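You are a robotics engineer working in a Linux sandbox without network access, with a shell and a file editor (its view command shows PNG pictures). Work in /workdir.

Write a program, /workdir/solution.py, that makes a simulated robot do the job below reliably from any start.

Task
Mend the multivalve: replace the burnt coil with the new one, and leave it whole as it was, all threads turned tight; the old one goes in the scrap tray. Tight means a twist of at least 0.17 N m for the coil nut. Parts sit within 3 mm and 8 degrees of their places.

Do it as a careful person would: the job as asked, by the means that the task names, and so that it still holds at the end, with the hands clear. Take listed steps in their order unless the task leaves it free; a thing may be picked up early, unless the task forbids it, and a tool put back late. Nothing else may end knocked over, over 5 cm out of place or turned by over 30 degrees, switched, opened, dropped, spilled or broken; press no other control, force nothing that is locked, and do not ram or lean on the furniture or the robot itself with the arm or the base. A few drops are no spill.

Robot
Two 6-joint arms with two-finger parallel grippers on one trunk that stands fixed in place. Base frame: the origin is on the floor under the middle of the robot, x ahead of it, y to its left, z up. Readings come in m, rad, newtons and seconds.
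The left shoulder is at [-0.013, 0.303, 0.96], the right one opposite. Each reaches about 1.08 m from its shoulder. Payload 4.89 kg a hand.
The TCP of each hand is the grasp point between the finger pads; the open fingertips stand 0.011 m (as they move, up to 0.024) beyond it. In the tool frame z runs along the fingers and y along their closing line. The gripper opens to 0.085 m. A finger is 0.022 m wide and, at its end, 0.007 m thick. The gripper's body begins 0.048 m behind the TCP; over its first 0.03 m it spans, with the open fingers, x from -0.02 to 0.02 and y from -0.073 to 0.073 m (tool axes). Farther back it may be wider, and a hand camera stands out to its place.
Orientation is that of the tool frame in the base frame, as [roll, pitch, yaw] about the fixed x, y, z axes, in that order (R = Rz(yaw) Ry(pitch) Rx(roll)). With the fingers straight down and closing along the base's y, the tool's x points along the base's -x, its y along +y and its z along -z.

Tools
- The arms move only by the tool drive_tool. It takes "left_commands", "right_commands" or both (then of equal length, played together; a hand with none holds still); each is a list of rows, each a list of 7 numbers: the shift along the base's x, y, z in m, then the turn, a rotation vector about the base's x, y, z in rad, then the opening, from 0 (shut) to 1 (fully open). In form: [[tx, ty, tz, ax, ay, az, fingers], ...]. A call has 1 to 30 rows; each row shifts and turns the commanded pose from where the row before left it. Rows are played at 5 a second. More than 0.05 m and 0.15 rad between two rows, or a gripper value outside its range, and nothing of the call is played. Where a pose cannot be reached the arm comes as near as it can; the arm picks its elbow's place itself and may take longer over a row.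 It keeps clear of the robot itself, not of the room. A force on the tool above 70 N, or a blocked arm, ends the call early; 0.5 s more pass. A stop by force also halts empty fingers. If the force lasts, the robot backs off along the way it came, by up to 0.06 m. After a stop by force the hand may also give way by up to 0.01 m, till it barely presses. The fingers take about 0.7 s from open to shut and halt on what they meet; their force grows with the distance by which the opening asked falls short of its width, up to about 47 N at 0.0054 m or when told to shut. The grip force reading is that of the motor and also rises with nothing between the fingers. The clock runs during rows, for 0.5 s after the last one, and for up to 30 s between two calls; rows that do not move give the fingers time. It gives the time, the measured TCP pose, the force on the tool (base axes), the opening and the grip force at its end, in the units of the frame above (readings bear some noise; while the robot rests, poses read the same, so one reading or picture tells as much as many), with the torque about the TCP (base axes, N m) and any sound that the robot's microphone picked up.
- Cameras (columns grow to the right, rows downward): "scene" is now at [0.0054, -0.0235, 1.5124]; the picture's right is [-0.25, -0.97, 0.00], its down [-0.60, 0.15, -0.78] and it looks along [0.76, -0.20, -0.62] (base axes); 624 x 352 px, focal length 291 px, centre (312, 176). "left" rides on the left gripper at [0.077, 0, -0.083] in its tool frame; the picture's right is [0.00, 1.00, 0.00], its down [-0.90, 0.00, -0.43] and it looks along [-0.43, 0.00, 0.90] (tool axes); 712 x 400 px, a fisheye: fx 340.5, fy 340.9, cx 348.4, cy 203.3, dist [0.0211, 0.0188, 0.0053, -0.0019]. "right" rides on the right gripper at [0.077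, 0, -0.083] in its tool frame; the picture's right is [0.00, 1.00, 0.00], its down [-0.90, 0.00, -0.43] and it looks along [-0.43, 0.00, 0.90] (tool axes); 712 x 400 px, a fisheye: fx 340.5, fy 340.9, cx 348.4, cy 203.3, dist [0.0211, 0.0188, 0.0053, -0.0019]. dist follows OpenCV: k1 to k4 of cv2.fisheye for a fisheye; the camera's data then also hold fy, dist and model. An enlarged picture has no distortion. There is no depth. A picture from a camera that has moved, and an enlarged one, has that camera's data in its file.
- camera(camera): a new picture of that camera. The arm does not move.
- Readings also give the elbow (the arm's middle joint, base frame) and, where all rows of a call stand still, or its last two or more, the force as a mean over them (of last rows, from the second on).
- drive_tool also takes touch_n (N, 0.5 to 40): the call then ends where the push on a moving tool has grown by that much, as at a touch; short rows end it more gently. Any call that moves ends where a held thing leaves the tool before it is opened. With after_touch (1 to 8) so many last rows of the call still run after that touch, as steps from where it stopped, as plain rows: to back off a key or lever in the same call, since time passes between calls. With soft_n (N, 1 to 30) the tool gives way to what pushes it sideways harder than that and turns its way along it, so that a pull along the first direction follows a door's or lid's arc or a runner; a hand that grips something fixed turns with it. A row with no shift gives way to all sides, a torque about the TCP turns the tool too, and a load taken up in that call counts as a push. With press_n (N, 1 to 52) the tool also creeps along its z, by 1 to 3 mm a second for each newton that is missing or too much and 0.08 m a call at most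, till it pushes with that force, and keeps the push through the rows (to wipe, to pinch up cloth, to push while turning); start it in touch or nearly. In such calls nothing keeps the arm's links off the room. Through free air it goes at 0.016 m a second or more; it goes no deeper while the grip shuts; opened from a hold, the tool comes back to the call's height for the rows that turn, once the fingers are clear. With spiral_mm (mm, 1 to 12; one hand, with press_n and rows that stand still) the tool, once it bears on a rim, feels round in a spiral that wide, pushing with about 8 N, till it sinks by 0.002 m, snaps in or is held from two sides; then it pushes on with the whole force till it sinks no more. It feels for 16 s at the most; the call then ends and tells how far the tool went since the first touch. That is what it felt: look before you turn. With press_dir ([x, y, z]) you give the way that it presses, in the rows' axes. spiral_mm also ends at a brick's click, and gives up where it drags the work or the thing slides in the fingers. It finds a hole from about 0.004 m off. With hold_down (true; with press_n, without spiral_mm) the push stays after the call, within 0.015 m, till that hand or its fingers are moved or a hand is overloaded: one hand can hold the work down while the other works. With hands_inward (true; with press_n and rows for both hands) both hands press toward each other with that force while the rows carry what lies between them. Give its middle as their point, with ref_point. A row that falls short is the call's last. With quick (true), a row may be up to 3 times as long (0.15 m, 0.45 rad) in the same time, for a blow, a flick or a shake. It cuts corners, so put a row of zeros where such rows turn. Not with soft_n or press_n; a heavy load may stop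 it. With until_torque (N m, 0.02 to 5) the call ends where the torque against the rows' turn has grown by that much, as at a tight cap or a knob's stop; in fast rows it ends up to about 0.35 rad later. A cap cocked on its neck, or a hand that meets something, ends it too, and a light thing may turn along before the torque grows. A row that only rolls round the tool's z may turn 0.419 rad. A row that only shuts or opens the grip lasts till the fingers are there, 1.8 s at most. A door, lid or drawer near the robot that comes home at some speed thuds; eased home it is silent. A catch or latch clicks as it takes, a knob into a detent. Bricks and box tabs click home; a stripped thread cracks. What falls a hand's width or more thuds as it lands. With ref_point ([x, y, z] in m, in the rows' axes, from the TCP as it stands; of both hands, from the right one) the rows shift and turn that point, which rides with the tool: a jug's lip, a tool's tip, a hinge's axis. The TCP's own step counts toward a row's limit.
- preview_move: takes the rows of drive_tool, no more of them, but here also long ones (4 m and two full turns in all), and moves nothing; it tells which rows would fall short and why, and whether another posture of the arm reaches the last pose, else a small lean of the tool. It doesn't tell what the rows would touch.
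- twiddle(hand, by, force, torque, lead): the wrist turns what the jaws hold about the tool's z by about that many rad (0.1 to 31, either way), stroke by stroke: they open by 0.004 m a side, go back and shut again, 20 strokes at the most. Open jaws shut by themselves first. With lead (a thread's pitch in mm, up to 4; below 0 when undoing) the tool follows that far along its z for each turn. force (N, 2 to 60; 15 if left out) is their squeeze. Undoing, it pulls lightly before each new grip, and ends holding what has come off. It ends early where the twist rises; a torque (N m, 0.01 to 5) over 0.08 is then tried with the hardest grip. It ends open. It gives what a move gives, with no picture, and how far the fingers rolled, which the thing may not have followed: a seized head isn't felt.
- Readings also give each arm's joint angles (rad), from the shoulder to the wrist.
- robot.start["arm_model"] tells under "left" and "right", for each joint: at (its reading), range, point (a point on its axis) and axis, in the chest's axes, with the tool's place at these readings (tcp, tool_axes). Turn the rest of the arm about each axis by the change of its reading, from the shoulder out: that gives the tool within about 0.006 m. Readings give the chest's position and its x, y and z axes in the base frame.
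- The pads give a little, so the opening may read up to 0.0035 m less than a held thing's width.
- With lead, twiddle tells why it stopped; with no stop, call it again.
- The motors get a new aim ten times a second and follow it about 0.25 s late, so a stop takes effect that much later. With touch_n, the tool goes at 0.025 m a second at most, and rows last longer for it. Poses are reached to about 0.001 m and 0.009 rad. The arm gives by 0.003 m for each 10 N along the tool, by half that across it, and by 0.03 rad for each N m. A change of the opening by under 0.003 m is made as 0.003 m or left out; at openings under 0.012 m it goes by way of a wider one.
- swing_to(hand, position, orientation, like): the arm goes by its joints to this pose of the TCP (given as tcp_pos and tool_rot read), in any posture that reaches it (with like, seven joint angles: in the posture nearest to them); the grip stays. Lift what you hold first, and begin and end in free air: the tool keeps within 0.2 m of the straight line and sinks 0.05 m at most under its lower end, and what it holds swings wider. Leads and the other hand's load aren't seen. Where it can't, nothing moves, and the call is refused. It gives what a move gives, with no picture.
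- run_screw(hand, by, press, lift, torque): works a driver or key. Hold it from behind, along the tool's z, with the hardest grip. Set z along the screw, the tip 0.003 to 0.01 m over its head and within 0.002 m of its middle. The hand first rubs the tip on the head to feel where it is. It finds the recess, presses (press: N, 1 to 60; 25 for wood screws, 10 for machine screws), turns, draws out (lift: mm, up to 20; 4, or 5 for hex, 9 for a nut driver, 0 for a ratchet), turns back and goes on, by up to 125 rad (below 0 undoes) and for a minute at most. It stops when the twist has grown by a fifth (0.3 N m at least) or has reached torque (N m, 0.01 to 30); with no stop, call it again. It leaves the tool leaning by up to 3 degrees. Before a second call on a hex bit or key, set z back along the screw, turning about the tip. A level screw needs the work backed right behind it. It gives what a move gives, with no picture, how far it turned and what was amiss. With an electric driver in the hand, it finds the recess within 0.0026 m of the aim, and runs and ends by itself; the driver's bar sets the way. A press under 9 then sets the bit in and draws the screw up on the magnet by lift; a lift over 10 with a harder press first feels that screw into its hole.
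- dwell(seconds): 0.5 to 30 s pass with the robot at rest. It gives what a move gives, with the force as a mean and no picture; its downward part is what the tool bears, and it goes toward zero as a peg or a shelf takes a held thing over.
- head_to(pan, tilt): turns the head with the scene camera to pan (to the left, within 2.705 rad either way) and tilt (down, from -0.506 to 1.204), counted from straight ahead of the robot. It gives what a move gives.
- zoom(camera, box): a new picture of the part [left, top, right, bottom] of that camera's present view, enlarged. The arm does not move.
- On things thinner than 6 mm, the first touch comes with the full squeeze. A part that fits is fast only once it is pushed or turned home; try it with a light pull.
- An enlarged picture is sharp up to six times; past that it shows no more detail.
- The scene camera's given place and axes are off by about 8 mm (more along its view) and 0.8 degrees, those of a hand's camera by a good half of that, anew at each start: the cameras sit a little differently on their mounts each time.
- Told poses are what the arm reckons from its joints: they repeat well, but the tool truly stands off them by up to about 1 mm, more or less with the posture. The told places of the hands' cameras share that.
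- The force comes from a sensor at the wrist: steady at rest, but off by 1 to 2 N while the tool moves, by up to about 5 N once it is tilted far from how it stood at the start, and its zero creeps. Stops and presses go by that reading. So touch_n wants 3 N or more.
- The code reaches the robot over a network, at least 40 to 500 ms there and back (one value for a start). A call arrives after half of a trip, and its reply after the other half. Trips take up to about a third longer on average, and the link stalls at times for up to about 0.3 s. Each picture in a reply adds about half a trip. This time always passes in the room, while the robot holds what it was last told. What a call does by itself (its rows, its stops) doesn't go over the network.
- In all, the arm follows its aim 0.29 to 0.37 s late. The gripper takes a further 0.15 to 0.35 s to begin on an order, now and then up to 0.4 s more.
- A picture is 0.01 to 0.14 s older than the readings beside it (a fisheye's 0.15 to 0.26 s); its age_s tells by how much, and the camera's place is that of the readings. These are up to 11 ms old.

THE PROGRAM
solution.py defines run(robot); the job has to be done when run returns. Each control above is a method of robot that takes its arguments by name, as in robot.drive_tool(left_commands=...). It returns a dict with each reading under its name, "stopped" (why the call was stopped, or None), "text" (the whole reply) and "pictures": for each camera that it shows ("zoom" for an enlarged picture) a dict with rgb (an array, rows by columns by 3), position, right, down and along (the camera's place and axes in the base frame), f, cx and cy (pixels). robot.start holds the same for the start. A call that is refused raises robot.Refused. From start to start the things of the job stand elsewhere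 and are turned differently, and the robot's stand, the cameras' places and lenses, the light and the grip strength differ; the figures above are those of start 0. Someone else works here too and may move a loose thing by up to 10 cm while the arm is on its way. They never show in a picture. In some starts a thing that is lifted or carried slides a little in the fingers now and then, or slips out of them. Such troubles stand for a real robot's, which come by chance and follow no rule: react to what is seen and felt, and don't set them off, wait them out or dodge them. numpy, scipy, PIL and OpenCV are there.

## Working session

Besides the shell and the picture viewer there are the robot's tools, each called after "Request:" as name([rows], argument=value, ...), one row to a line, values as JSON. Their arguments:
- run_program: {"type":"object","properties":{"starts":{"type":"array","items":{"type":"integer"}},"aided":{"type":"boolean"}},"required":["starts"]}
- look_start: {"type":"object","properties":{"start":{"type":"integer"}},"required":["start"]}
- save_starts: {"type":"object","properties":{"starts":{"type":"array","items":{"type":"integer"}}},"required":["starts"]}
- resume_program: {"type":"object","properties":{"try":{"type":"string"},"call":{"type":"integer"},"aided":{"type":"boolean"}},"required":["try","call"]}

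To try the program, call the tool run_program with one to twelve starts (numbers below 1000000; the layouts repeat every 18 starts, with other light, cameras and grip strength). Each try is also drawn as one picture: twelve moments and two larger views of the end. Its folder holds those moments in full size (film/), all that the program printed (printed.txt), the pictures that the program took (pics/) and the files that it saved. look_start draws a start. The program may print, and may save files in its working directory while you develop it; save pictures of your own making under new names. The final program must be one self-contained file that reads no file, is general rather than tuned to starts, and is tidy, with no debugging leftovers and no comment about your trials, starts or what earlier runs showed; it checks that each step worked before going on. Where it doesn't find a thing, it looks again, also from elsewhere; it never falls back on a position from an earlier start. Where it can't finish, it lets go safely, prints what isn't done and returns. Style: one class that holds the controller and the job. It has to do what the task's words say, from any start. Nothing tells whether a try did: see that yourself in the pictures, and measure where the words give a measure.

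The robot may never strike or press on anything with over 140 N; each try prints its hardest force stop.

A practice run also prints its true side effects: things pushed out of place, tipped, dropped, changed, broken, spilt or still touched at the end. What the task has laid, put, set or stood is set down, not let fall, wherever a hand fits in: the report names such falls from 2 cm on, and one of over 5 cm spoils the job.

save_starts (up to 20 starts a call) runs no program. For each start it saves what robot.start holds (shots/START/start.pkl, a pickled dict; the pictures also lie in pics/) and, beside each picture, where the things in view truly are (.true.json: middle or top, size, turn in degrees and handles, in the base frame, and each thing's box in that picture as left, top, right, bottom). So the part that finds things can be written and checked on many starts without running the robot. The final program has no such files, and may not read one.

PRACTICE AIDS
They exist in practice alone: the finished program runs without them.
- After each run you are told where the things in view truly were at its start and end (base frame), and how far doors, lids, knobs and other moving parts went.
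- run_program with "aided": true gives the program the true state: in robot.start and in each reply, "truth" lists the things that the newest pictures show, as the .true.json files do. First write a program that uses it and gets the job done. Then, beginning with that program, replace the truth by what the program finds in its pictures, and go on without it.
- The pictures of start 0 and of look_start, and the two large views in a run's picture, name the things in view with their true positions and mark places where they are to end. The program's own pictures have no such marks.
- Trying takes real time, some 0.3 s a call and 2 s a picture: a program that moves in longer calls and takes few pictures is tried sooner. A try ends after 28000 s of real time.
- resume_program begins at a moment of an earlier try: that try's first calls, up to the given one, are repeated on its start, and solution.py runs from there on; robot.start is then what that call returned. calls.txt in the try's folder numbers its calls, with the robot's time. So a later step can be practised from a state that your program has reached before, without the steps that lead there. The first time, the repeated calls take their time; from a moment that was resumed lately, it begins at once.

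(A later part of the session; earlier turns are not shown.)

```bash
cd /workdir; ls runs/012_start1 | head -30; wc runs/012_start1/log.txt; cut -c1-190 runs/012_start1/log.txt | head -130
```

```text
calls.txt
film
film.png
log.txt
map.pkl
pics
printed.txt
see001.pkl
see002.pkl
see003.pkl
see004.pkl
see005.pkl
see006.pkl
see007.pkl
see008.pkl
see009.pkl
see010.pkl
see011.pkl
see012.pkl
see013.pkl
see014.pkl
see015.pkl
see016.pkl
see017.pkl
see018.pkl
see019.pkl
see020.pkl
see021.pkl
see022.pkl
see023.pkl
  472  8543 44549 runs/012_start1/log.txt
SURVEY  t=0
      3.8 n15 [-93.3 -387.3 49.9] at [380.1 -420.1 1200.0] [0.000 0.003] F [-0.1 0.1 -0.7] Mz 0.00 w 85.3 g 0 
      6.3 n9 [220.6 -63.0 -67.0] at [701.6 381.7 1080.3] [0.152 0.004] F [0.3 -0.2 -0.3] Mz -0.01 w 85.3 g 0 
      7.4 n2 [-0.2 0.3 -0.3] at [701.5 381.8 1079.4] [0.152 -0.003] F [0.0 -0.5 -0.2] Mz -0.01 w 85.3 g 0 
    see#1 lid 0.45 [792.8 350.5 901.8] d [-7.2 0.5 7.6] ax [0.000 0.000 1.000] ERR [2.8 -2.5 4.8] tilt 0 yaw -42.0 0.3s
      9.5 n4 [-75.1 34.3 -7.6] at [626.2 416.5 1071.6] [0.088 -0.002] F [-0.2 -0.4 0.0] Mz -0.01 w 85.3 g 0 
      10.6 n2 [0.2 -0.4 0.2] at [626.3 416.4 1071.7] [0.088 0.000] F [0.0 -0.5 0.3] Mz 0.00 w 85.3 g 0 
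    see#2 lid 0.51 [792.7 350.0 901.1] d [-0.2 -0.5 -0.8] ax [0.000 0.000 1.000] ERR [2.7 -3.0 4.1] tilt 0 yaw -42.0 0.3s
      13.3 n8 [45.9 -177.0 0.1] at [672.7 238.7 1072.7] [0.088 -0.002] F [-0.1 0.3 -0.1] Mz -0.02 w 85.3 g 0 
      14.4 n2 [-0.5 0.7 -0.9] at [672.4 239.6 1071.7] [0.088 -0.002] F [0.3 0.6 0.6] Mz 0.01 w 85.3 g 0 
    see#3 lid 0.39 [793.7 349.2 901.5] d [0.9 -1.4 -0.3] ax [0.000 0.000 1.000] ERR [3.7 -3.8 4.5] tilt 0 yaw -42.0 0.3s
      19.7 n20 [120.4 110.9 -119.9] at [792.1 350.7 951.9] [-1.606 0.005] F [-0.3 -0.5 -0.1] Mz -0.01 w 85.3 g 0 
      20.8 n2 [0.7 -0.2 -0.1] at [793.1 351.1 951.9] [-1.615 0.002] F [-0.2 -0.6 0.2] Mz -0.01 w 85.3 g 0 
    see#4 lid 0.44 [788.0 350.5 899.6] d [-4.8 -0.1 -2.3] ax [0.000 0.000 1.000] ERR [-2.0 -2.5 2.6] tilt 0 yaw -42.0 0.3s
      30.6 n39 [-0.3 -0.6 -0.1] at [793.0 350.9 951.4] [1.786 0.002] F [-0.2 -0.5 0.0] Mz 0.00 w 85.3 g 0 
      31.7 n2 [-0.2 -0.4 0.4] at [793.0 350.9 951.5] [1.795 0.002] F [-0.2 -0.5 0.1] Mz -0.01 w 85.3 g 0 
    see#5 lid 0.49 [793.3 355.6 900.0] d [0.4 5.1 -1.8] ax [0.000 0.000 1.000] ERR [3.3 2.6 3.0] tilt 0 yaw -42.0 0.3s
      37.0 n20 [-0.2 -0.4 0.3] at [792.8 350.2 952.1] [0.082 -0.004] F [0.2 -0.6 0.4] Mz -0.02 w 85.3 g 0 
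      38.1 n2 [0.0 0.3 -0.3] at [792.8 350.3 952.1] [0.091 -0.002] F [-0.4 -0.5 -0.2] Mz -0.01 w 85.3 g 0 
    see#6 lid 0.43 [793.9 350.2 899.8] d [1.1 -0.4 -2.0] ax [0.000 0.000 1.000] ERR [3.9 -2.8 2.8] tilt 0 yaw -42.0 0.3s
CALIBRATE  t=38
  mount [2.2 2.8 0.3 2.3 2.8 -4.9] knob [791.0 352.8 899.1]
      41.0 n2 [0.0 0.0 0.0] at [792.8 350.3 952.1] [0.091 -0.002] F [-0.2 -0.6 -0.3] Mz -0.02 w 42.9 g 0 
      42.1 n2 [-1.8 2.5 -18.0] at [791.2 352.9 933.4] [0.091 0.005] F [-0.2 -0.8 0.5] Mz -0.01 w 42.9 g 0 
      43.2 n2 [-0.2 -0.1 0.7] at [791.0 353.0 934.3] [0.091 -0.000] F [0.0 -0.8 0.6] Mz 0.00 w 42.9 g 0 
      STOP stopped in row 19 (left hand): the force on the tool changed by as much as was asked; the commanded pose now l 
      47.6 n27 [0.0 -0.2 -40.2] at [791.2 353.0 911.1] [0.091 0.000] F [-0.1 -0.5 0.7] Mz -0.01 w 42.9 g 0 {'touch_n': 4}
      49.0 n3 [0.0 0.0 40.0] at [790.8 352.9 951.0] [0.091 -0.000] F [-0.3 0.0 0.4] Mz -0.02 w 42.9 g 0 
CALIBRATE  t=49
  mount [2.2 2.8 2.1 2.3 2.8 -4.9] knob [791.0 352.8 897.3]
    tray 0.44 [707.0 542.8 788.1] ERR [-1.0 -3.2]
    tray 0.49 [707.0 542.8 788.1] ERR [-1.0 -3.2]
PARK lid t=49
PLAN_GRASP lid t=49
  yaw-heading 0.00 lean 0.00
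      53.0 n2 [0.0 0.0 0.0] at [790.8 352.9 950.8] [0.091 -0.002] F [-0.3 -0.4 0.0] Mz -0.03 w 45.5 g 0 
      54.2 n2 [0.0 0.0 6.3] at [791.2 352.9 957.4] [0.091 0.000] F [-1.4 -0.7 0.4] Mz -0.02 w 45.5 g 0 
    see#7 lid 0.43 [790.8 352.6 897.4] d [-0.2 -0.2 0.2] ax [0.011 0.009 1.000] ERR [0.8 -0.4 0.4] tilt 0 yaw -42.0 0.2s
GRASP lid t=54
      55.6 n2 [-0.4 -0.3 0.0] at [791.1 352.9 957.3] [0.091 -0.000] F [-1.0 -0.6 0.3] Mz -0.02 w 45.5 g 0 
      58.5 n11 [-0.3 -0.3 -40.1] at [790.7 352.5 917.7] [0.091 0.000] F [-1.0 -0.2 -0.3] Mz 0.01 w 45.5 g 0 {'touch_n': 5}
      59.6 n2 [0.1 0.1 -0.5] at [790.7 352.4 917.7] [0.091 -0.004] F [-0.3 -0.2 -0.3] Mz -0.01 w 45.5 g 0 
      60.7 n2 [0.1 0.2 -0.5] at [790.6 352.5 916.7] [0.091 -0.004] F [-0.4 -0.3 -0.3] Mz -0.03 w 45.5 g 0 
      62.9 n2 [0.0 0.0 0.0] at [790.7 352.5 916.9] [0.091 -0.002] F [0.0 0.3 0.4] Mz -0.03 w 29.9 g 40 
      66.0 n12 [0.0 0.0 25.0] at [790.7 353.0 941.6] [0.091 -0.000] F [-0.9 0.6 -1.4] Mz -0.02 w 29.9 g 40  heard: pop
      68.1 n7 [0.0 0.0 43.2] at [790.6 353.1 985.0] [0.091 -0.000] F [-0.7 -1.0 -1.2] Mz -0.03 w 29.9 g 40 
      70.5 n8 [90.3 164.7 0.0] at [880.8 517.4 984.9] [0.280 0.002] F [-0.6 0.0 -1.5] Mz -0.01 w 29.9 g 40 
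      72.0 n4 [0.1 0.4 -87.1] at [880.8 518.2 897.9] [0.280 0.002] F [-0.3 -0.4 -0.6] Mz 0.01 w 29.9 g 40 
      73.1 n2 [0.1 -0.4 -0.1] at [881.3 517.2 897.4] [0.288 0.002] F [0.1 -0.6 -1.2] Mz 0.00 w 29.9 g 40 
    see#8 lid 0.50 [881.4 517.7 878.2] d [-0.1 0.3 0.3] ax [0.015 -0.002 1.000] ERR [0.4 -0.3 0.2] tilt 0 yaw -30.0 0.2s
      74.5 n2 [-0.4 0.3 -7.9] at [880.1 518.1 889.9] [0.280 -0.007] F [0.3 -0.4 -1.1] Mz -0.01 w 29.9 g 40 
      75.6 n2 [0.8 -0.6 -0.4] at [881.5 517.2 889.6] [0.279 0.002] F [-0.8 0.1 -1.2] Mz 0.00 w 29.9 g 39 
LOWER  t=76
      77.5 n6 [0.0 0.0 -29.0] at [881.2 517.6 860.8] [0.279 0.002] F [-0.2 0.1 -0.8] Mz 0.00 w 29.9 g 40 {'touch_n': 5}
      STOP stopped in row 7 (left hand): the force on the tool changed by as much as was asked; the commanded pose now li 
      80.5 n9 [0.3 -0.4 -13.2] at [881.8 517.5 854.9] [0.279 0.002] F [-0.3 -1.2 0.6] Mz 0.00 w 29.9 g 39 {'touch_n': 4}
  short 0.3
RELEASE  t=80
      82.0 n2 [0.0 0.0 0.0] at [881.8 517.5 854.9] [0.279 0.002] F [-0.2 -0.9 0.3] Mz 0.00 w 42.1 g 0 
      84.1 n7 [0.0 0.0 40.0] at [881.5 517.2 895.2] [0.279 0.002] F [-0.4 -0.2 -0.1] Mz -0.01 w 42.1 g 0 
    see#9 lid 0.48 [882.5 517.8 835.2] d [0.5 -0.0 -0.5] ax [0.008 0.007 1.000] ERR [1.5 -0.2 0.2] tilt 0 yaw -31.0 0.2s
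FIND_POST  t=84
PLAN_GRASP nut t=84
  yaw-heading 0.00 lean 0.00
      85.5 n2 [0.0 0.0 0.0] at [881.5 517.2 895.0] [0.279 0.002] F [0.0 -0.2 -0.5] Mz -0.02 w 42.1 g 0 
      86.8 n3 [0.0 0.0 40.9] at [881.3 517.1 936.0] [0.279 0.002] F [-0.3 -0.7 -0.3] Mz -0.02 w 42.1 g 0 
      89.1 n8 [-90.3 -164.3 -0.1] at [791.4 352.1 935.8] [0.098 0.004] F [0.3 -0.2 0.2] Mz -0.01 w 42.1 g 0 
      90.2 n2 [-0.4 0.7 0.1] at [790.6 353.5 935.7] [0.089 -0.005] F [-0.2 -0.3 0.2] Mz 0.00 w 42.1 g 0 
    see#10 nut 0.50 [778.4 363.8 876.8] d [-12.6 11.0 0.7] ax [0.003 0.003 1.000] ERR [0.4 -0.2 -0.2] tilt 0 yaw -141.0 0.2s
PLAN_GRASP nut t=90
  yaw-heading -0.98 lean 0.00
      93.7 n12 [-12.2 10.3 0.9] at [778.5 363.7 936.7] [-0.875 -0.000] F [-0.8 -1.0 0.4] Mz 0.01 w 42.1 g 0 
    see#11 nut 0.50 [778.4 364.2 877.0] d [0.0 0.4 0.1] ax [0.015 0.008 1.000] ERR [0.4 0.2 -0.0] tilt 0 yaw -141.0 0.2s
PARK nut t=94
PLAN_GRASP nut t=94
  yaw-heading 0.00 lean 0.00
      97.2 n12 [-0.1 0.5 0.1] at [778.6 364.4 936.8] [0.108 0.002] F [-0.1 -0.1 -0.1] Mz -0.02 w 42.1 g 0 
    see#12 nut 0.50 [778.1 364.1 877.3] d [-0.3 -0.1 0.4] ax [0.004 -0.005 1.000] ERR [0.1 0.1 0.3] tilt 0 yaw -141.0 0.2s
UNSCREW  t=97
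      99.9 n8 [0.0 0.0 0.0] at [778.5 364.4 936.6] [-2.386 -0.002] F [-0.9 -0.8 0.0] Mz 0.00 w 42.1 g 0 
    see#13 nut 0.53 [778.0 363.8 876.9] d [-0.2 -0.3 -0.4] ax [0.004 -0.005 1.000] ERR [-0.0 -0.2 -0.1] tilt 0 yaw -141.0 0.1s
GRASP nut t=100
      102.8 n10 [-0.1 -0.2 -39.9] at [779.2 364.5 897.2] [-2.384 -0.002] F [-0.4 -0.6 0.6] Mz 0.01 w 42.1 g 0 {'touch_n': 5}
      103.9 n2 [-0.8 -0.3 -0.5] at [778.2 364.2 895.9] [-2.393 0.007] F [-0.4 -0.3 0.6] Mz 0.00 w 42.1 g 0 
      105.0 n2 [0.2 0.0 0.8] at [778.1 364.1 897.1] [-2.393 -0.002] F [-0.6 0.0 0.2] Mz 0.00 w 42.1 g 0 
      106.7 n2 [0.0 0.0 0.0] at [778.2 363.9 897.3] [-2.393 -0.002] F [0.4 -1.2 0.5] Mz -0.01 w 24.7 g 40 
      111.0 n18 [0.0 0.0 1.0] at [778.2 364.0 898.4] [2.615 -0.007] F [1.6 -2.8 -1.7] Mz -0.04 w 24.7 g 40 
      STOP stopped in row 5 (left hand): the force on the tool changed by as much as was asked; the commanded pose now li 
      113.6 n6 [0.0 0.0 5.0] at [778.2 364.0 898.4] [2.610 -0.007] F [1.0 -2.8 0.2] Mz -0.01 w 24.7 g 40 {'touch_n': 4}
      115.1 n2 [0.0 0.0 0.0] at [777.7 364.7 898.3] [2.610 -0.007] F [-0.5 0.4 0.5] Mz -0.02 w 36.9 g 0 
      118.7 n14 [0.0 0.0 0.0] at [777.8 364.6 898.2] [-2.395 -0.006] F [-0.2 -0.6 0.1] Mz 0.00 w 36.9 g 0 
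    see#14 nut 0.53 [778.0 363.9 877.6] d [-0.6 0.1 -0.4] ax [-0.003 0.004 1.000] ERR [-0.0 -0.1 -0.4] tilt 0 yaw 146.0 0.3s
GRASP nut t=119
      120.1 n2 [0.6 -0.4 0.0] at [778.4 363.8 898.5] [-2.388 0.003] F [-0.3 -0.6 -0.6] Mz -0.02 w 36.9 g 0 
      121.2 n2 [0.0 0.4 -0.3] at [778.3 363.7 898.5] [-2.388 0.002] F [-0.1 -0.3 -0.5] Mz 0.00 w 36.9 g 0 
      122.1 n1 [0.1 0.5 -1.1] at [778.1 364.8 897.3] [-2.388 0.002] F [-0.1 -0.7 -0.3] Mz 0.00 w 36.9 g 0 {'touch_n': 5}
      123.2 n2 [0.3 -0.6 0.1] at [778.8 364.0 897.3] [-2.397 -0.000] F [-0.2 -0.4 0.0] Mz -0.02 w 36.9 g 0 
      124.3 n2 [-0.4 0.2 0.1] at [778.8 364.0 897.3] [-2.388 -0.000] F [0.1 -0.3 -0.1] Mz -0.02 w 36.9 g 0 
      125.8 n2 [0.0 0.0 0.0] at [778.6 364.2 897.4] [-2.388 -0.000] F [-1.2 0.7 0.2] Mz -0.03 w 24.4 g 40 
      130.1 n18 [0.0 0.0 1.0] at [778.6 363.6 898.5] [2.617 -0.006] F [1.8 -2.4 -0.3] Mz -0.03 w 24.4 g 40 
      STOP stopped in row 4 (left hand): the force on the tool changed by as much as was asked; the commanded pose now li 
      132.6 n6 [0.0 0.0 5.0] at [778.6 363.6 898.5] [2.611 -0.005] F [1.5 -3.2 -0.8] Mz -0.02 w 23.9 g 40 {'touch_n': 4}
      134.4 n2 [0.0 0.0 0.0] at [778.0 364.6 898.7] [2.611 -0.005] F [0.5 -0.6 -0.6] Mz -0.02 w 37.2 g 0 
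      137.9 n14 [0.0 0.0 0.0] at [778.3 364.6 898.9] [-2.388 -0.002] F [-0.1 -0.2 0.1] Mz -0.01 w 37.2 g 0 
    see#15 nut 0.49 [777.9 363.7 878.5] d [-0.7 0.1 -0.2] ax [-0.002 0.009 1.000] ERR [-0.1 -0.3 -0.5] tilt 0 yaw 74.0 0.2s
GRASP nut t=138
      139.1 n1 [0.1 -0.4 -0.6] at [778.8 363.7 897.9] [-2.386 -0.002] F [-0.4 -0.6 0.0] Mz -0.01 w 37.2 g 0 {'touch_n': 5}
      140.2 n2 [-0.4 0.5 0.4] at [778.3 364.9 898.3] [-2.395 -0.002] F [0.1 -0.3 0.6] Mz 0.01 w 37.2 g 0 
      141.3 n2 [0.1 -0.7 -0.0] at [778.6 363.7 898.1] [-2.395 -0.002] F [-0.5 -0.3 0.2] Mz 0.03 w 37.2 g 0 
      142.8 n2 [0.0 0.0 0.0] at [778.4 364.4 898.8] [-2.388 0.000] F [-2.0 1.7 1.0] Mz 0.02 w 23.9 g 40 
      147.2 n18 [0.0 0.0 1.0] at [778.6 363.6 900.0] [2.610 0.000] F [-0.1 0.0 0.0] Mz -0.03 w 23.1 g 40 
      STOP stopped in row 4 (left hand): the force on the tool changed by as much as was asked; the commanded pose now li 
      149.6 n6 [0.0 0.0 5.0] at [778.6 363.6 900.0] [2.610 0.000] F [-0.5 -0.3 -0.3] Mz -0.01 w 23.1 g 40 {'touch_n': 4}
      151.5 n2 [0.0 0.0 0.0] at [778.6 363.6 900.0] [2.610 0.000] F [-0.4 -0.1 0.0] Mz -0.02 w 37.2 g 0 
      155.0 n14 [0.0 0.0 0.0] at [778.6 363.5 899.9] [-2.390 0.002] F [0.0 0.0 -0.2] Mz -0.02 w 37.2 g 0 
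    see#16 nut 0.53 [777.8 363.7 879.4] d [-0.7 0.1 -0.3] ax [0.001 0.001 1.000] ERR [-0.2 -0.3 -0.6] tilt 0 yaw -7.0 0.2s
GRASP nut t=155
      156.4 n2 [-0.2 0.7 0.0] at [778.4 364.3 900.0] [-2.388 -0.002] F [-0.1 -0.3 -0.2] Mz -0.02 w 37.2 g 0 
      157.3 n1 [0.0 -0.1 -0.8] at [778.4 364.4 899.2] [-2.388 -0.002] F [0.5 -0.1 0.0] Mz -0.04 w 37.2 g 0 {'touch_n': 5}
      159.1 n2 [0.0 0.0 0.0] at [778.6 364.1 899.4] [-2.388 -0.002] F [2.0 -1.6 0.5] Mz -0.02 w 24.7 g 39 
      163.4 n18 [0.0 0.0 1.0] at [778.6 363.8 900.1] [2.611 -0.005] F [1.7 -2.8 -0.5] Mz -0.03 w 24.7 g 40 
      STOP stopped in row 5 (left hand): the force on the tool changed by as much as was asked; the commanded pose now li 
      165.9 n6 [0.0 0.0 5.0] at [778.6 363.8 900.1] [2.606 -0.005] F [0.8 -3.0 0.0] Mz 0.02 w 24.7 g 39 {'touch_n': 4}
      167.4 n2 [0.0 0.0 0.0] at [778.1 364.5 900.2] [2.606 -0.005] F [0.1 -0.4 0.3] Mz 0.00 w 36.9 g 0 
      170.9 n14 [0.0 0.0 0.0] at [778.3 364.5 900.3] [-2.386 -0.002] F [-0.4 0.0 0.1] Mz -0.04 w 36.9 g 0 
    see#17 nut 0.54 [778.2 363.8 880.7] d [-0.4 -0.0 0.7] ax [-0.002 0.003 1.000] ERR [0.2 -0.2 -0.3] tilt 0 yaw -82.0 0.2s
GRASP nut t=171
      172.2 n1 [0.1 -0.3 0.2] at [778.3 364.5 900.3] [-2.384 -0.002] F [-0.4 -0.3 0.1] Mz -0.04 w 36.9 g 0 {'touch_n': 5}
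      173.9 n2 [0.0 0.0 0.0] at [778.7 364.0 900.1] [-2.393 -0.002] F [1.3 -1.5 0.3] Mz -0.03 w 24.4 g 40 
      178.2 n18 [0.0 0.0 1.0] at [778.6 363.6 901.3] [2.613 -0.003] F [1.0 -4.4 -0.2] Mz -0.04 w 24.4 g 40 
```

```bash
cd /workdir; grep -v '^      [0-9]' runs/012_start1/log.txt | grep -v STOP | tail -n +52 | cut -c1-150 | grep -v 'PLAN_GRASP\|^GRASP\|^LOWER\|^RELEASE'; echo; awk '/^TORQUE_UP/,/^FIT lid/' runs/012_start1/log.txt | cut -c1-150 | head -50
```

```text
    see#20 nut 0.61 [670.8 277.8 769.1] d [0.2 -0.0 -0.1] ax [0.001 -0.004 1.000] ERR [0.8 -0.2 0.1] tilt 0 yaw -22.0 0.2s
PARK collar t=220
  yaw-heading 0.00 lean 0.00
    see#21 collar 0.52 [778.4 364.2 866.1] d [-0.0 -0.1 0.5] ax [-0.003 -0.006 1.000] ERR [0.4 0.2 0.1] tilt 0 yaw -42.0 0.3s
    see#22 collar 0.49 [730.7 217.5 810.2] d [-0.4 0.2 -0.3] ax [-0.003 0.004 1.000] ERR [0.7 -0.5 0.2] tilt 0 yaw -53.0 0.3s
  short -0.2
    see#23 collar 0.59 [731.0 217.7 767.9] d [-0.4 0.1 0.2] ax [-0.005 -0.005 1.000] ERR [1.0 -0.3 -0.1] tilt 0 yaw -53.0 0.3s
SCRAP  t=253
  yaw-heading 0.00 lean 0.00
    see#24 burnt coil 0.42 [778.3 364.0 846.3] d [-0.1 -0.2 0.2] ax [0.001 -0.002 1.000] ERR [0.3 0.0 0.3] tilt 0 yaw -42.0 0.4s
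    tray 0.36 [709.0 544.8 788.1] ERR [1.0 -1.2]
    see#25 burnt coil 0.49 [709.5 545.2 825.2] d [0.1 0.3 -0.1] ax [-0.001 -0.008 1.000] ERR [0.5 0.2 0.2] tilt 0 yaw -94.0 0.3s
  short 0.3
    see#26 burnt coil 0.54 [709.0 544.7 782.4] d [-0.0 0.1 -0.0] ax [-0.002 -0.006 1.000] ERR [1.0 -0.3 0.4] tilt 0 yaw -94.0 0.3s
    tray 0.31 [707.0 546.8 788.1] ERR [-1.0 0.8]
    tray 0.36 [711.0 544.8 788.1] ERR [3.0 -1.2]
FIT new coil t=311
  yaw-heading 0.00 lean 0.00
    see#27 new coil 0.59 [888.4 185.5 778.8] d [1.3 0.7 0.7] ax [0.001 -0.009 1.000] ERR [0.4 -0.5 0.8] tilt 0 yaw -142.0 0.4s
    see#28 new coil 0.54 [778.4 364.2 914.1] d [0.3 0.4 -0.3] ax [0.005 0.005 1.000] ERR [0.4 -0.8 0.1] tilt 0 yaw -128.0 0.3s
  short 0.2
    see#29 new coil 0.50 [777.9 364.3 846.5] d [-1.0 -0.3 0.2] ax [0.003 -0.003 1.000] ERR [0.9 -0.7 0.5] tilt 0 yaw -128.0 0.3s
FIT collar t=356
  yaw-heading 0.00 lean 0.00
    see#30 collar 0.60 [731.1 217.7 767.9] d [0.0 -0.0 -0.1] ax [-0.007 -0.000 1.000] ERR [1.1 -0.3 -0.1] tilt 0 yaw -53.0 0.4s
    see#31 collar 0.49 [778.8 364.5 904.1] d [0.5 0.2 0.2] ax [0.003 0.008 1.000] ERR [0.8 -0.5 0.1] tilt 1 yaw -41.0 0.3s
  short 0.5
    see#32 collar 0.53 [778.1 364.3 866.0] d [-0.2 0.1 -0.1] ax [-0.002 0.001 1.000] ERR [0.1 -0.7 -0.0] tilt 0 yaw -41.0 0.3s
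FIT nut t=391
  yaw-heading -0.00 lean 0.00
    see#33 nut 0.56 [670.8 277.9 769.1] d [0.0 0.1 0.1] ax [0.000 0.001 1.000] ERR [0.8 -0.1 0.1] tilt 0 yaw -22.0 0.2s
    see#34 nut 0.51 [777.9 364.9 904.3] d [0.2 0.3 -0.1] ax [-0.002 -0.004 1.000] ERR [0.9 -0.1 0.3] tilt 1 yaw 127.0 0.2s
  short -0.4
    see#35 nut 0.57 [778.3 364.2 881.1] d [0.3 0.2 -0.4] ax [-0.009 -0.001 1.000] ERR [0.3 0.2 -0.9] tilt 0 yaw -160.0 0.2s
TIGHTEN  t=436
    see#36 nut 0.55 [778.3 364.2 881.2] d [-0.1 -0.0 0.1] ax [-0.009 -0.001 1.000] ERR [0.3 0.2 -0.8] tilt 0 yaw -160.0 0.2s
    see#37 nut 0.56 [778.0 364.1 880.6] d [-0.4 0.2 0.3] ax [0.003 0.001 1.000] ERR [-0.0 0.1 -0.4] tilt 0 yaw -57.0 0.2s
    see#38 nut 0.57 [777.9 364.2 879.4] d [-0.5 0.0 -0.3] ax [-0.003 -0.004 1.000] ERR [-0.1 0.2 -0.6] tilt 0 yaw 50.0 0.2s
    see#39 nut 0.56 [778.0 364.1 878.9] d [-0.4 0.5 0.4] ax [0.001 0.002 1.000] ERR [-0.0 0.1 -0.1] tilt 0 yaw 151.0 0.3s
    see#40 nut 0.54 [777.7 364.3 877.5] d [-0.4 0.3 -0.5] ax [-0.001 -0.008 1.000] ERR [-0.3 0.3 -0.5] tilt 0 yaw -106.0 0.3s
    see#41 nut 0.55 [777.7 364.2 876.6] d [-0.5 0.3 0.2] ax [0.002 -0.001 1.000] ERR [-0.3 0.2 -0.4] tilt 0 yaw 4.0 0.3s
TORQUE_UP  t=539
    see#42 nut 0.51 [778.0 363.6 877.3] d [-0.2 -0.4 1.0] ax [0.005 0.000 1.000] ERR [-0.0 -0.4 0.3] tilt 0 yaw -43.0 0.3s
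TORQUE_UP  t=577
  yaw-heading 0.00 lean 0.00
    see#43 nut 0.47 [778.5 364.3 876.3] d [0.3 0.1 -0.1] ax [-0.002 0.015 1.000] ERR [0.5 0.3 0.3] tilt 0 yaw 108.0 0.3s
FIT lid t=609
  yaw-heading -0.00 lean 0.00
    see#44 lid 0.43 [882.0 517.6 835.4] d [-0.4 -0.3 0.2] ax [0.007 0.018 1.000] ERR [1.0 -0.4 0.4] tilt 0 yaw -31.0 0.2s
    see#45 lid 0.48 [791.2 352.9 971.1] d [-0.2 0.4 0.3] ax [0.007 -0.014 1.000] ERR [0.2 -0.1 0.1] tilt 0 yaw -41.0 0.2s
  short 1.8
PRESS_HOME  t=643
    see#46 lid 0.48 [791.1 352.7 897.3] d [0.2 -0.1 0.2] ax [0.009 -0.002 1.000] ERR [1.1 -0.3 0.3] tilt 0 yaw -40.0 0.2s
WITHDRAW  t=656

TORQUE_UP  t=539
      540.2 n2 [0.0 0.0 0.0] at [778.5 363.6 895.8] [2.578 -0.007] F [0.5 -3.0 0.2] Mz 0.03 w 24.4 g 18 
      541.3 n2 [0.0 0.0 0.0] at [778.5 363.6 895.7] [2.542 -0.009] F [1.4 -2.9 -0.1] Mz 0.01 w 24.4 g 19 
      542.4 n2 [0.0 0.0 0.0] at [778.5 363.6 895.7] [2.496 -0.005] F [1.1 -2.8 -0.1] Mz 0.02 w 24.4 g 18 
      543.5 n2 [0.0 0.0 0.0] at [778.5 363.6 895.7] [2.458 -0.005] F [-1.7 -4.1 0.3] Mz 0.01 w 24.4 g 18 
      544.6 n2 [0.0 0.0 0.0] at [778.5 363.6 895.7] [2.419 -0.007] F [-1.4 -4.5 0.8] Mz 0.01 w 24.4 g 18 
      545.8 n2 [0.0 0.0 0.0] at [778.5 363.5 895.7] [2.378 -0.002] F [-2.1 -4.6 0.5] Mz 0.00 w 24.4 g 18 
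      547.0 n2 [0.0 0.0 0.0] at [778.5 363.5 895.7] [2.338 -0.002] F [-2.6 -4.1 0.4] Mz 0.00 w 24.4 g 18 
      548.0 n2 [0.0 0.0 0.0] at [778.5 363.6 895.7] [2.299 -0.004] F [-2.6 -4.0 0.2] Mz 0.01 w 24.4 g 18 
      549.1 n2 [0.0 0.0 0.0] at [778.5 363.6 895.6] [2.260 -0.003] F [-2.7 -4.4 0.5] Mz 0.02 w 24.4 g 18 
      550.2 n2 [0.0 0.0 0.0] at [778.4 363.6 895.6] [2.214 -0.005] F [-2.2 -4.3 -0.3] Mz 0.00 w 24.4 g 18 
      551.4 n2 [0.0 0.0 0.0] at [778.4 363.6 895.6] [2.177 -0.005] F [-2.9 -3.7 -0.3] Mz 0.03 w 24.4 g 18 
      552.5 n2 [0.0 0.0 0.0] at [778.4 363.5 895.6] [2.137 -0.000] F [-4.0 -1.5 0.0] Mz 0.00 w 24.4 g 18 
      553.7 n2 [0.0 0.0 0.0] at [778.4 363.5 895.6] [2.102 -0.002] F [-3.2 -3.7 -0.2] Mz 0.02 w 24.4 g 19 
      554.8 n2 [0.0 0.0 0.0] at [778.4 363.6 895.6] [2.057 -0.004] F [-2.1 -3.8 -0.6] Mz 0.00 w 24.4 g 18 
      555.9 n2 [0.0 0.0 0.0] at [778.3 363.6 895.6] [2.018 -0.004] F [-3.5 -1.1 0.2] Mz 0.01 w 24.4 g 18 
      557.0 n2 [0.0 0.0 0.0] at [778.3 363.6 895.6] [1.980 -0.003] F [-4.6 -1.8 0.3] Mz 0.00 w 24.4 g 17 
      558.1 n2 [0.0 0.0 0.0] at [778.3 363.6 895.6] [1.936 -0.003] F [-4.2 -1.5 -0.3] Mz 0.01 w 24.4 g 18 
      559.2 n2 [0.0 0.0 0.0] at [778.3 363.6 895.6] [1.903 -0.003] F [-4.1 -1.7 0.1] Mz -0.01 w 24.4 g 18 
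      560.3 n2 [0.0 0.0 0.0] at [778.3 363.6 895.6] [1.857 -0.002] F [-4.9 -1.7 0.0] Mz 0.02 w 24.4 g 18 
      561.4 n2 [0.0 0.0 0.0] at [778.3 363.6 895.5] [1.821 -0.004] F [-4.7 -2.0 0.1] Mz 0.00 w 24.4 g 18 
      563.3 n2 [0.0 0.0 0.0] at [778.3 363.6 895.5] [1.821 -0.004] F [-0.4 -1.1 -0.4] Mz -0.02 w 37.7 g 0 
      564.6 n3 [0.0 0.0 0.0] at [778.9 364.1 895.9] [2.606 -0.004] F [-0.2 -1.0 0.2] Mz -0.01 w 37.7 g 0 
    see#42 nut 0.51 [778.0 363.6 877.3] d [-0.2 -0.4 1.0] ax [0.005 0.000 1.000] ERR [-0.0 -0.4 0.3] tilt 0 yaw -43.0 0.3s
GRASP nut t=565
      566.1 n2 [-0.5 0.1 0.0] at [777.8 364.4 895.6] [2.609 0.002] F [0.3 -0.3 0.2] Mz -0.01 w 37.7 g 0 
      567.2 n2 [0.6 -0.2 0.3] at [779.1 364.5 896.0] [2.610 -0.002] F [0.0 -0.1 0.0] Mz -0.03 w 37.7 g 0 
      568.1 n1 [-0.7 -0.3 1.1] at [778.1 363.5 897.1] [2.610 -0.002] F [-0.8 -0.7 0.1] Mz -0.02 w 37.7 g 0 {'touch_n': 5}
      569.3 n2 [0.3 0.7 0.0] at [778.1 364.3 897.1] [2.610 -0.002] F [-0.9 -0.9 0.2] Mz -0.02 w 37.7 g 0 
      571.4 n2 [0.0 0.0 0.0] at [778.1 363.9 897.5] [2.611 0.003] F [-3.4 -1.3 1.2] Mz 0.00 w 24.4 g 19 
      STOP stopped in row 20 (left hand): the torque grew by the amount asked; the commanded pose is now the measured one 
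      577.0 n24 [0.0 0.0 -0.9] at [778.1 364.0 896.7] [-0.938 0.002] F [0.0 -0.5 0.7] Mz 0.02 w 23.9 g 17 {'until_torque': 0.13}
TORQUE_UP  t=577
      578.1 n2 [0.0 0.0 0.0] at [778.1 364.0 896.7] [-0.971 0.002] F [-0.4 -1.3 0.5] Mz 0.21 w 24.4 g 19 
      579.2 n2 [0.0 0.0 0.0] at [778.1 364.0 896.7] [-1.010 0.002] F [-0.1 -0.2 -0.1] Mz 0.19 w 24.4 g 20 
      580.3 n2 [0.0 0.0 0.0] at [778.1 364.0 896.7] [-1.049 0.002] F [-1.0 -0.6 0.3] Mz 0.15 w 24.4 g 20 
      581.4 n2 [0.0 0.0 0.0] at [778.1 364.0 896.7] [-1.088 0.002] F [0.1 -0.5 -0.1] Mz 0.14 w 24.7 g 20 
      582.5 n2 [0.0 0.0 0.0] at [778.1 364.0 896.7] [-1.128 0.002] F [-0.5 -1.1 0.4] Mz 0.14 w 24.7 g 22 
      583.6 n2 [0.0 0.0 0.0] at [778.1 364.0 896.6] [-1.171 0.002] F [-0.9 -0.6 0.6] Mz 0.12 w 24.7 g 21 
      584.8 n2 [0.0 0.0 0.0] at [778.1 364.0 896.6] [-1.215 0.002] F [0.2 -0.8 0.5] Mz 0.09 w 24.7 g 21 
      585.9 n2 [0.0 0.0 0.0] at [778.1 364.0 896.6] [-1.252 0.002] F [-0.4 -0.5 0.1] Mz 0.13 w 24.7 g 21 
      587.0 n2 [0.0 0.0 0.0] at [778.1 364.0 896.6] [-1.294 0.000] F [-0.6 -0.8 0.8] Mz 0.07 w 24.7 g 21 
      588.2 n2 [0.0 0.0 0.0] at [778.1 364.0 896.6] [-1.331 -0.000] F [-0.1 -0.5 0.4] Mz 0.07 w 24.7 g 20 
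      589.3 n2 [0.0 0.0 0.0] at [778.2 364.0 896.6] [-1.370 0.000] F [0.1 -0.5 0.2] Mz 0.06 w 24.7 g 20 
      590.4 n2 [0.0 0.0 0.0] at [778.2 364.0 896.6] [-1.418 0.000] F [-0.3 -0.3 0.3] Mz 0.01 w 24.4 g 20 
      591.5 n2 [0.0 0.0 0.0] at [778.2 364.0 896.6] [-1.453 -0.000] F [-0.2 0.0 -0.1] Mz -0.02 w 24.4 g 20 
      592.6 n2 [0.0 0.0 0.0] at [778.2 364.0 896.6] [-1.496 -0.000] F [-1.2 -0.4 0.7] Mz -0.03 w 23.9 g 18 
      593.7 n2 [0.0 0.0 0.0] at [778.2 363.9 896.6] [-1.533 0.000] F [0.3 0.0 0.6] Mz -0.04 w 23.9 g 17 
      595.5 n2 [0.0 0.0 0.0] at [778.2 363.9 896.6] [-1.574 0.000] F [0.2 -0.4 0.2] Mz -0.07 w 23.7 g 19 
      596.6 n2 [0.0 0.0 0.0] at [778.2 364.0 896.6] [-1.611 -0.000] F [-0.2 -0.4 0.5] Mz 0.11 w 23.1 g 18 
```

View /workdir/runs/012_start1/film.png

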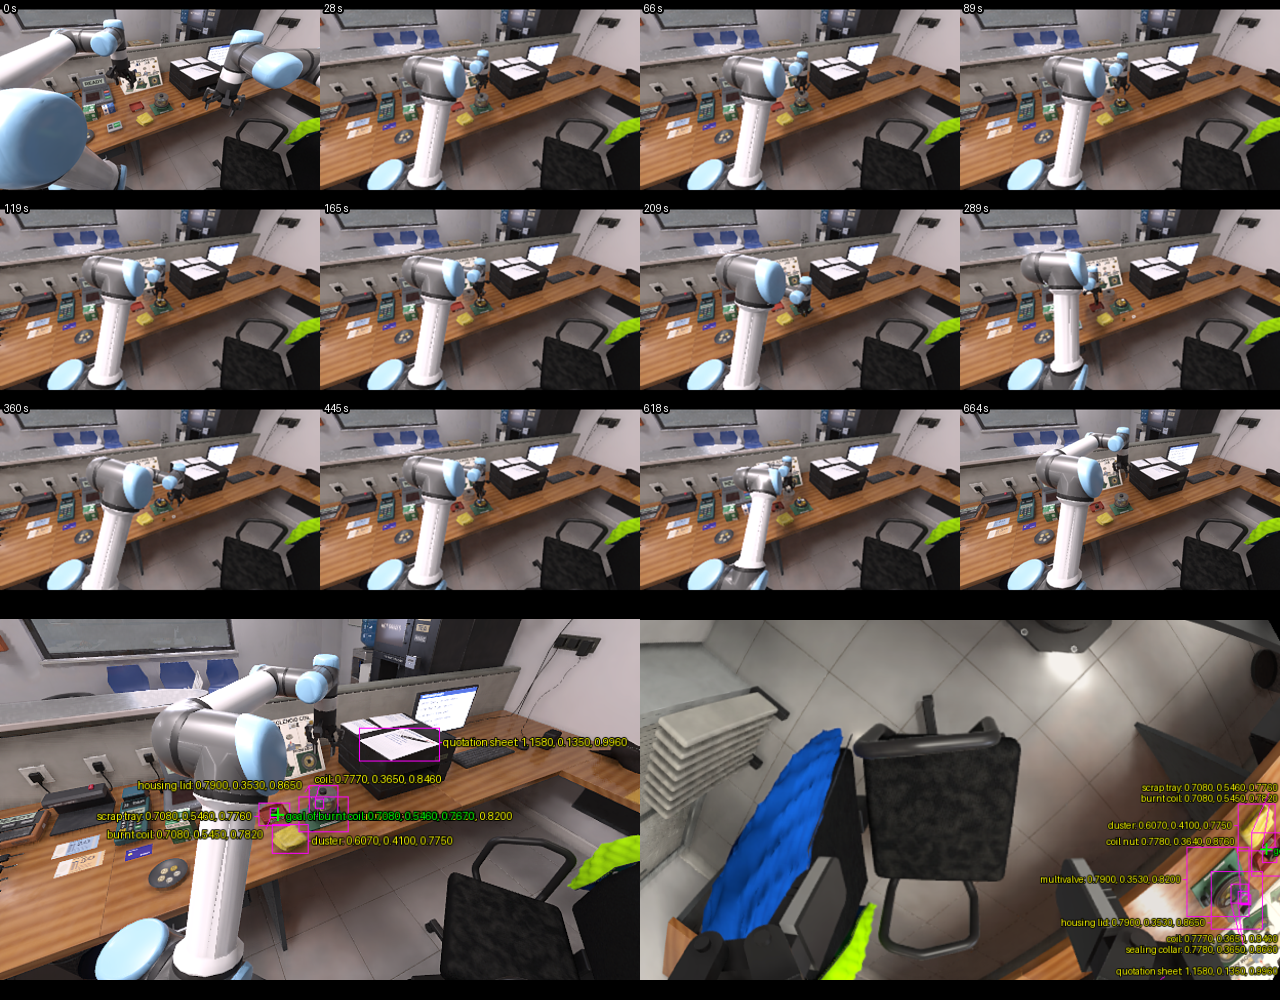

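```bash
cd /workdir; awk '/^TORQUE_UP/,/^FIT lid/' runs/012_start1/log.txt | cut -c1-150 | tail -n +51; awk '/^FIT lid/,0' runs/012_start1/log.txt | cut -c1-170; cat runs/012_start1/printed.txt; tail -5 runs/012_start1/calls.txt | cut -c1-300
```

```text
      597.7 n2 [0.0 0.0 0.0] at [778.2 364.0 896.6] [-1.644 -0.000] F [-1.3 -0.9 1.6] Mz 0.22 w 23.1 g 18 
      598.8 n2 [0.0 0.0 0.0] at [778.2 364.0 896.6] [-1.686 0.000] F [0.0 -0.4 0.6] Mz 0.32 w 23.1 g 18 
      600.3 n2 [0.0 0.0 0.0] at [778.2 364.0 896.5] [-1.695 -0.002] F [0.0 -0.4 0.6] Mz -0.01 w 36.4 g 0 
      601.6 n3 [0.0 0.0 40.0] at [778.5 364.0 936.3] [-1.695 0.004] F [-0.5 -0.4 -0.2] Mz -0.02 w 36.9 g 0 
PLAN_GRASP nut t=602
  yaw-heading 0.00 lean 0.00
      603.2 n2 [0.0 0.0 0.0] at [778.5 364.0 936.3] [-1.695 0.004] F [-0.7 -0.1 0.0] Mz -0.02 w 40.8 g 0 
      608.3 n22 [-0.3 0.2 -0.1] at [778.3 363.9 936.7] [0.112 0.003] F [0.1 0.2 0.7] Mz -0.03 w 40.8 g 0 
      609.4 n2 [-0.1 0.3 -0.5] at [778.2 364.0 935.7] [0.112 -0.000] F [0.0 -0.3 0.2] Mz -0.03 w 40.3 g 0 
    see#43 nut 0.47 [778.5 364.3 876.3] d [0.3 0.1 -0.1] ax [-0.002 0.015 1.000] ERR [0.5 0.3 0.3] tilt 0 yaw 108.0 0.3s
FIT lid t=609
FIT lid t=609
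PLAN_GRASP lid t=609
  yaw-heading -0.00 lean 0.00
      611.3 n2 [0.0 0.0 0.0] at [778.1 364.0 935.9] [0.104 -0.000] F [0.4 -0.4 0.3] Mz -0.02 w 46.8 g 0 
      613.6 n8 [104.4 153.8 0.0] at [882.5 517.9 935.8] [0.281 -0.005] F [0.2 -1.7 0.0] Mz 0.00 w 46.3 g 0 
      615.0 n3 [-0.0 -0.1 -40.8] at [882.4 517.7 895.2] [0.281 0.003] F [-0.3 -0.6 0.6] Mz -0.02 w 46.3 g 0 
    see#44 lid 0.43 [882.0 517.6 835.4] d [-0.4 -0.3 0.2] ax [0.007 0.018 1.000] ERR [1.0 -0.4 0.4] tilt 0 yaw -31.0 0.2s
GRASP lid t=615
      618.0 n10 [-0.4 -0.1 -40.0] at [882.7 517.8 855.3] [0.281 0.003] F [-0.1 -0.4 0.7] Mz 0.00 w 46.3 g 0 {'touch_n': 5}
      619.1 n2 [-0.7 -0.2 -0.1] at [881.9 517.3 855.6] [0.281 0.004] F [0.1 -0.5 0.9] Mz -0.02 w 46.3 g 0 
      620.2 n2 [0.1 0.3 -0.4] at [881.4 517.7 854.8] [0.273 -0.005] F [-0.3 -0.5 0.3] Mz 0.00 w 46.8 g 0 
      621.9 n2 [0.0 0.0 0.0] at [881.5 518.2 855.2] [0.273 -0.004] F [0.1 -0.4 0.6] Mz -0.02 w 29.9 g 40 
      624.0 n7 [0.0 0.0 25.0] at [881.6 518.4 879.8] [0.273 -0.004] F [-0.5 0.5 -0.6] Mz -0.03 w 29.9 g 40 
      625.8 n5 [0.0 0.0 111.3] at [881.7 518.3 990.5] [0.273 -0.005] F [-0.3 -0.7 -1.2] Mz -0.03 w 29.9 g 40 
      628.1 n8 [-91.1 -165.5 0.6] at [791.1 352.6 991.8] [0.119 -0.000] F [0.1 -0.5 -0.6] Mz -0.03 w 29.9 g 40 
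      629.2 n2 [-0.5 0.2 -0.7] at [791.0 352.5 990.6] [0.103 0.000] F [0.0 -0.2 -0.2] Mz -0.02 w 29.9 g 40 
    see#45 lid 0.48 [791.2 352.9 971.1] d [-0.2 0.4 0.3] ax [0.007 -0.014 1.000] ERR [0.2 -0.1 0.1] tilt 0 yaw -41.0 0.2s
      630.6 n2 [-0.1 -0.1 -7.8] at [790.3 352.5 983.3] [0.112 0.000] F [-0.3 -0.9 -0.6] Mz -0.01 w 29.9 g 39 
      631.7 n2 [0.6 -0.1 -0.5] at [791.4 353.0 982.4] [0.112 0.000] F [0.0 -0.9 -0.7] Mz -0.01 w 29.9 g 40 
LOWER  t=632
      STOP stopped in row 16 (left hand): the force on the tool changed by as much as was asked; the commanded pose now l 
      643.3 n49 [0.0 0.0 -72.6] at [790.8 352.3 918.6] [0.112 -0.002] F [0.1 -0.1 1.4] Mz -0.01 w 29.9 g 40 {'touch_n': 5}
  short 1.8
PRESS_HOME  t=643
      645.6 n8 [0.0 0.0 0.0] at [790.9 352.4 918.4] [0.112 -0.000] F [-2.5 -0.2 15.1] Mz 0.00 w 29.9 g 40 {'press_n': 15}
      647.9 n8 [0.0 0.0 0.0] at [791.7 352.4 917.5] [0.112 0.005] F [-3.4 0.2 25.3] Mz 0.00 w 29.9 g 39 {'press_n': 27}
      650.2 n8 [0.0 0.0 0.0] at [790.6 352.3 916.6] [0.112 0.010] F [-7.2 -0.2 35.9] Mz 0.02 w 29.9 g 40 {'press_n': 39} heard: snap
      651.9 n5 [0.0 0.0 0.0] at [790.7 352.3 916.6] [0.112 0.004] F [-0.1 -0.8 0.5] Mz 0.04 w 29.9 g 40 {'press_n': 2}
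RELEASE  t=652
      653.4 n2 [0.0 0.0 0.0] at [790.6 352.3 915.7] [0.112 0.004] F [0.5 -1.0 0.8] Mz 0.00 w 42.1 g 0 
      655.6 n7 [0.0 0.0 40.0] at [790.7 352.7 955.8] [0.112 0.004] F [-0.4 -0.8 0.3] Mz -0.03 w 42.1 g 0 
    see#46 lid 0.48 [791.1 352.7 897.3] d [0.2 -0.1 0.2] ax [0.009 -0.002 1.000] ERR [1.1 -0.3 0.3] tilt 0 yaw -40.0 0.2s
WITHDRAW  t=656
      657.4 n2 [0.0 0.0 0.0] at [790.7 352.7 955.9] [0.112 0.004] F [-0.4 -1.2 0.0] Mz -0.03 w 54.1 g 0 
      659.5 n7 [0.0 0.0 30.0] at [790.9 352.5 985.8] [0.112 0.004] F [-0.7 -1.2 0.2] Mz -0.04 w 54.1 g 0 {'touch_n': 10}
      664.1 n4 [-0.2 0.2 97.3] at [790.1 352.7 1083.1] [0.112 0.004] F [-0.3 -0.7 0.2] Mz -0.04 w 54.1 g 0 {'touch_n': 20}
The multivalve is mended.
391 655.6 s drive_tool
392 655.6 s zoom
393 657.4 s drive_tool
394 659.5 s drive_tool
395 664.1 s drive_tool
```

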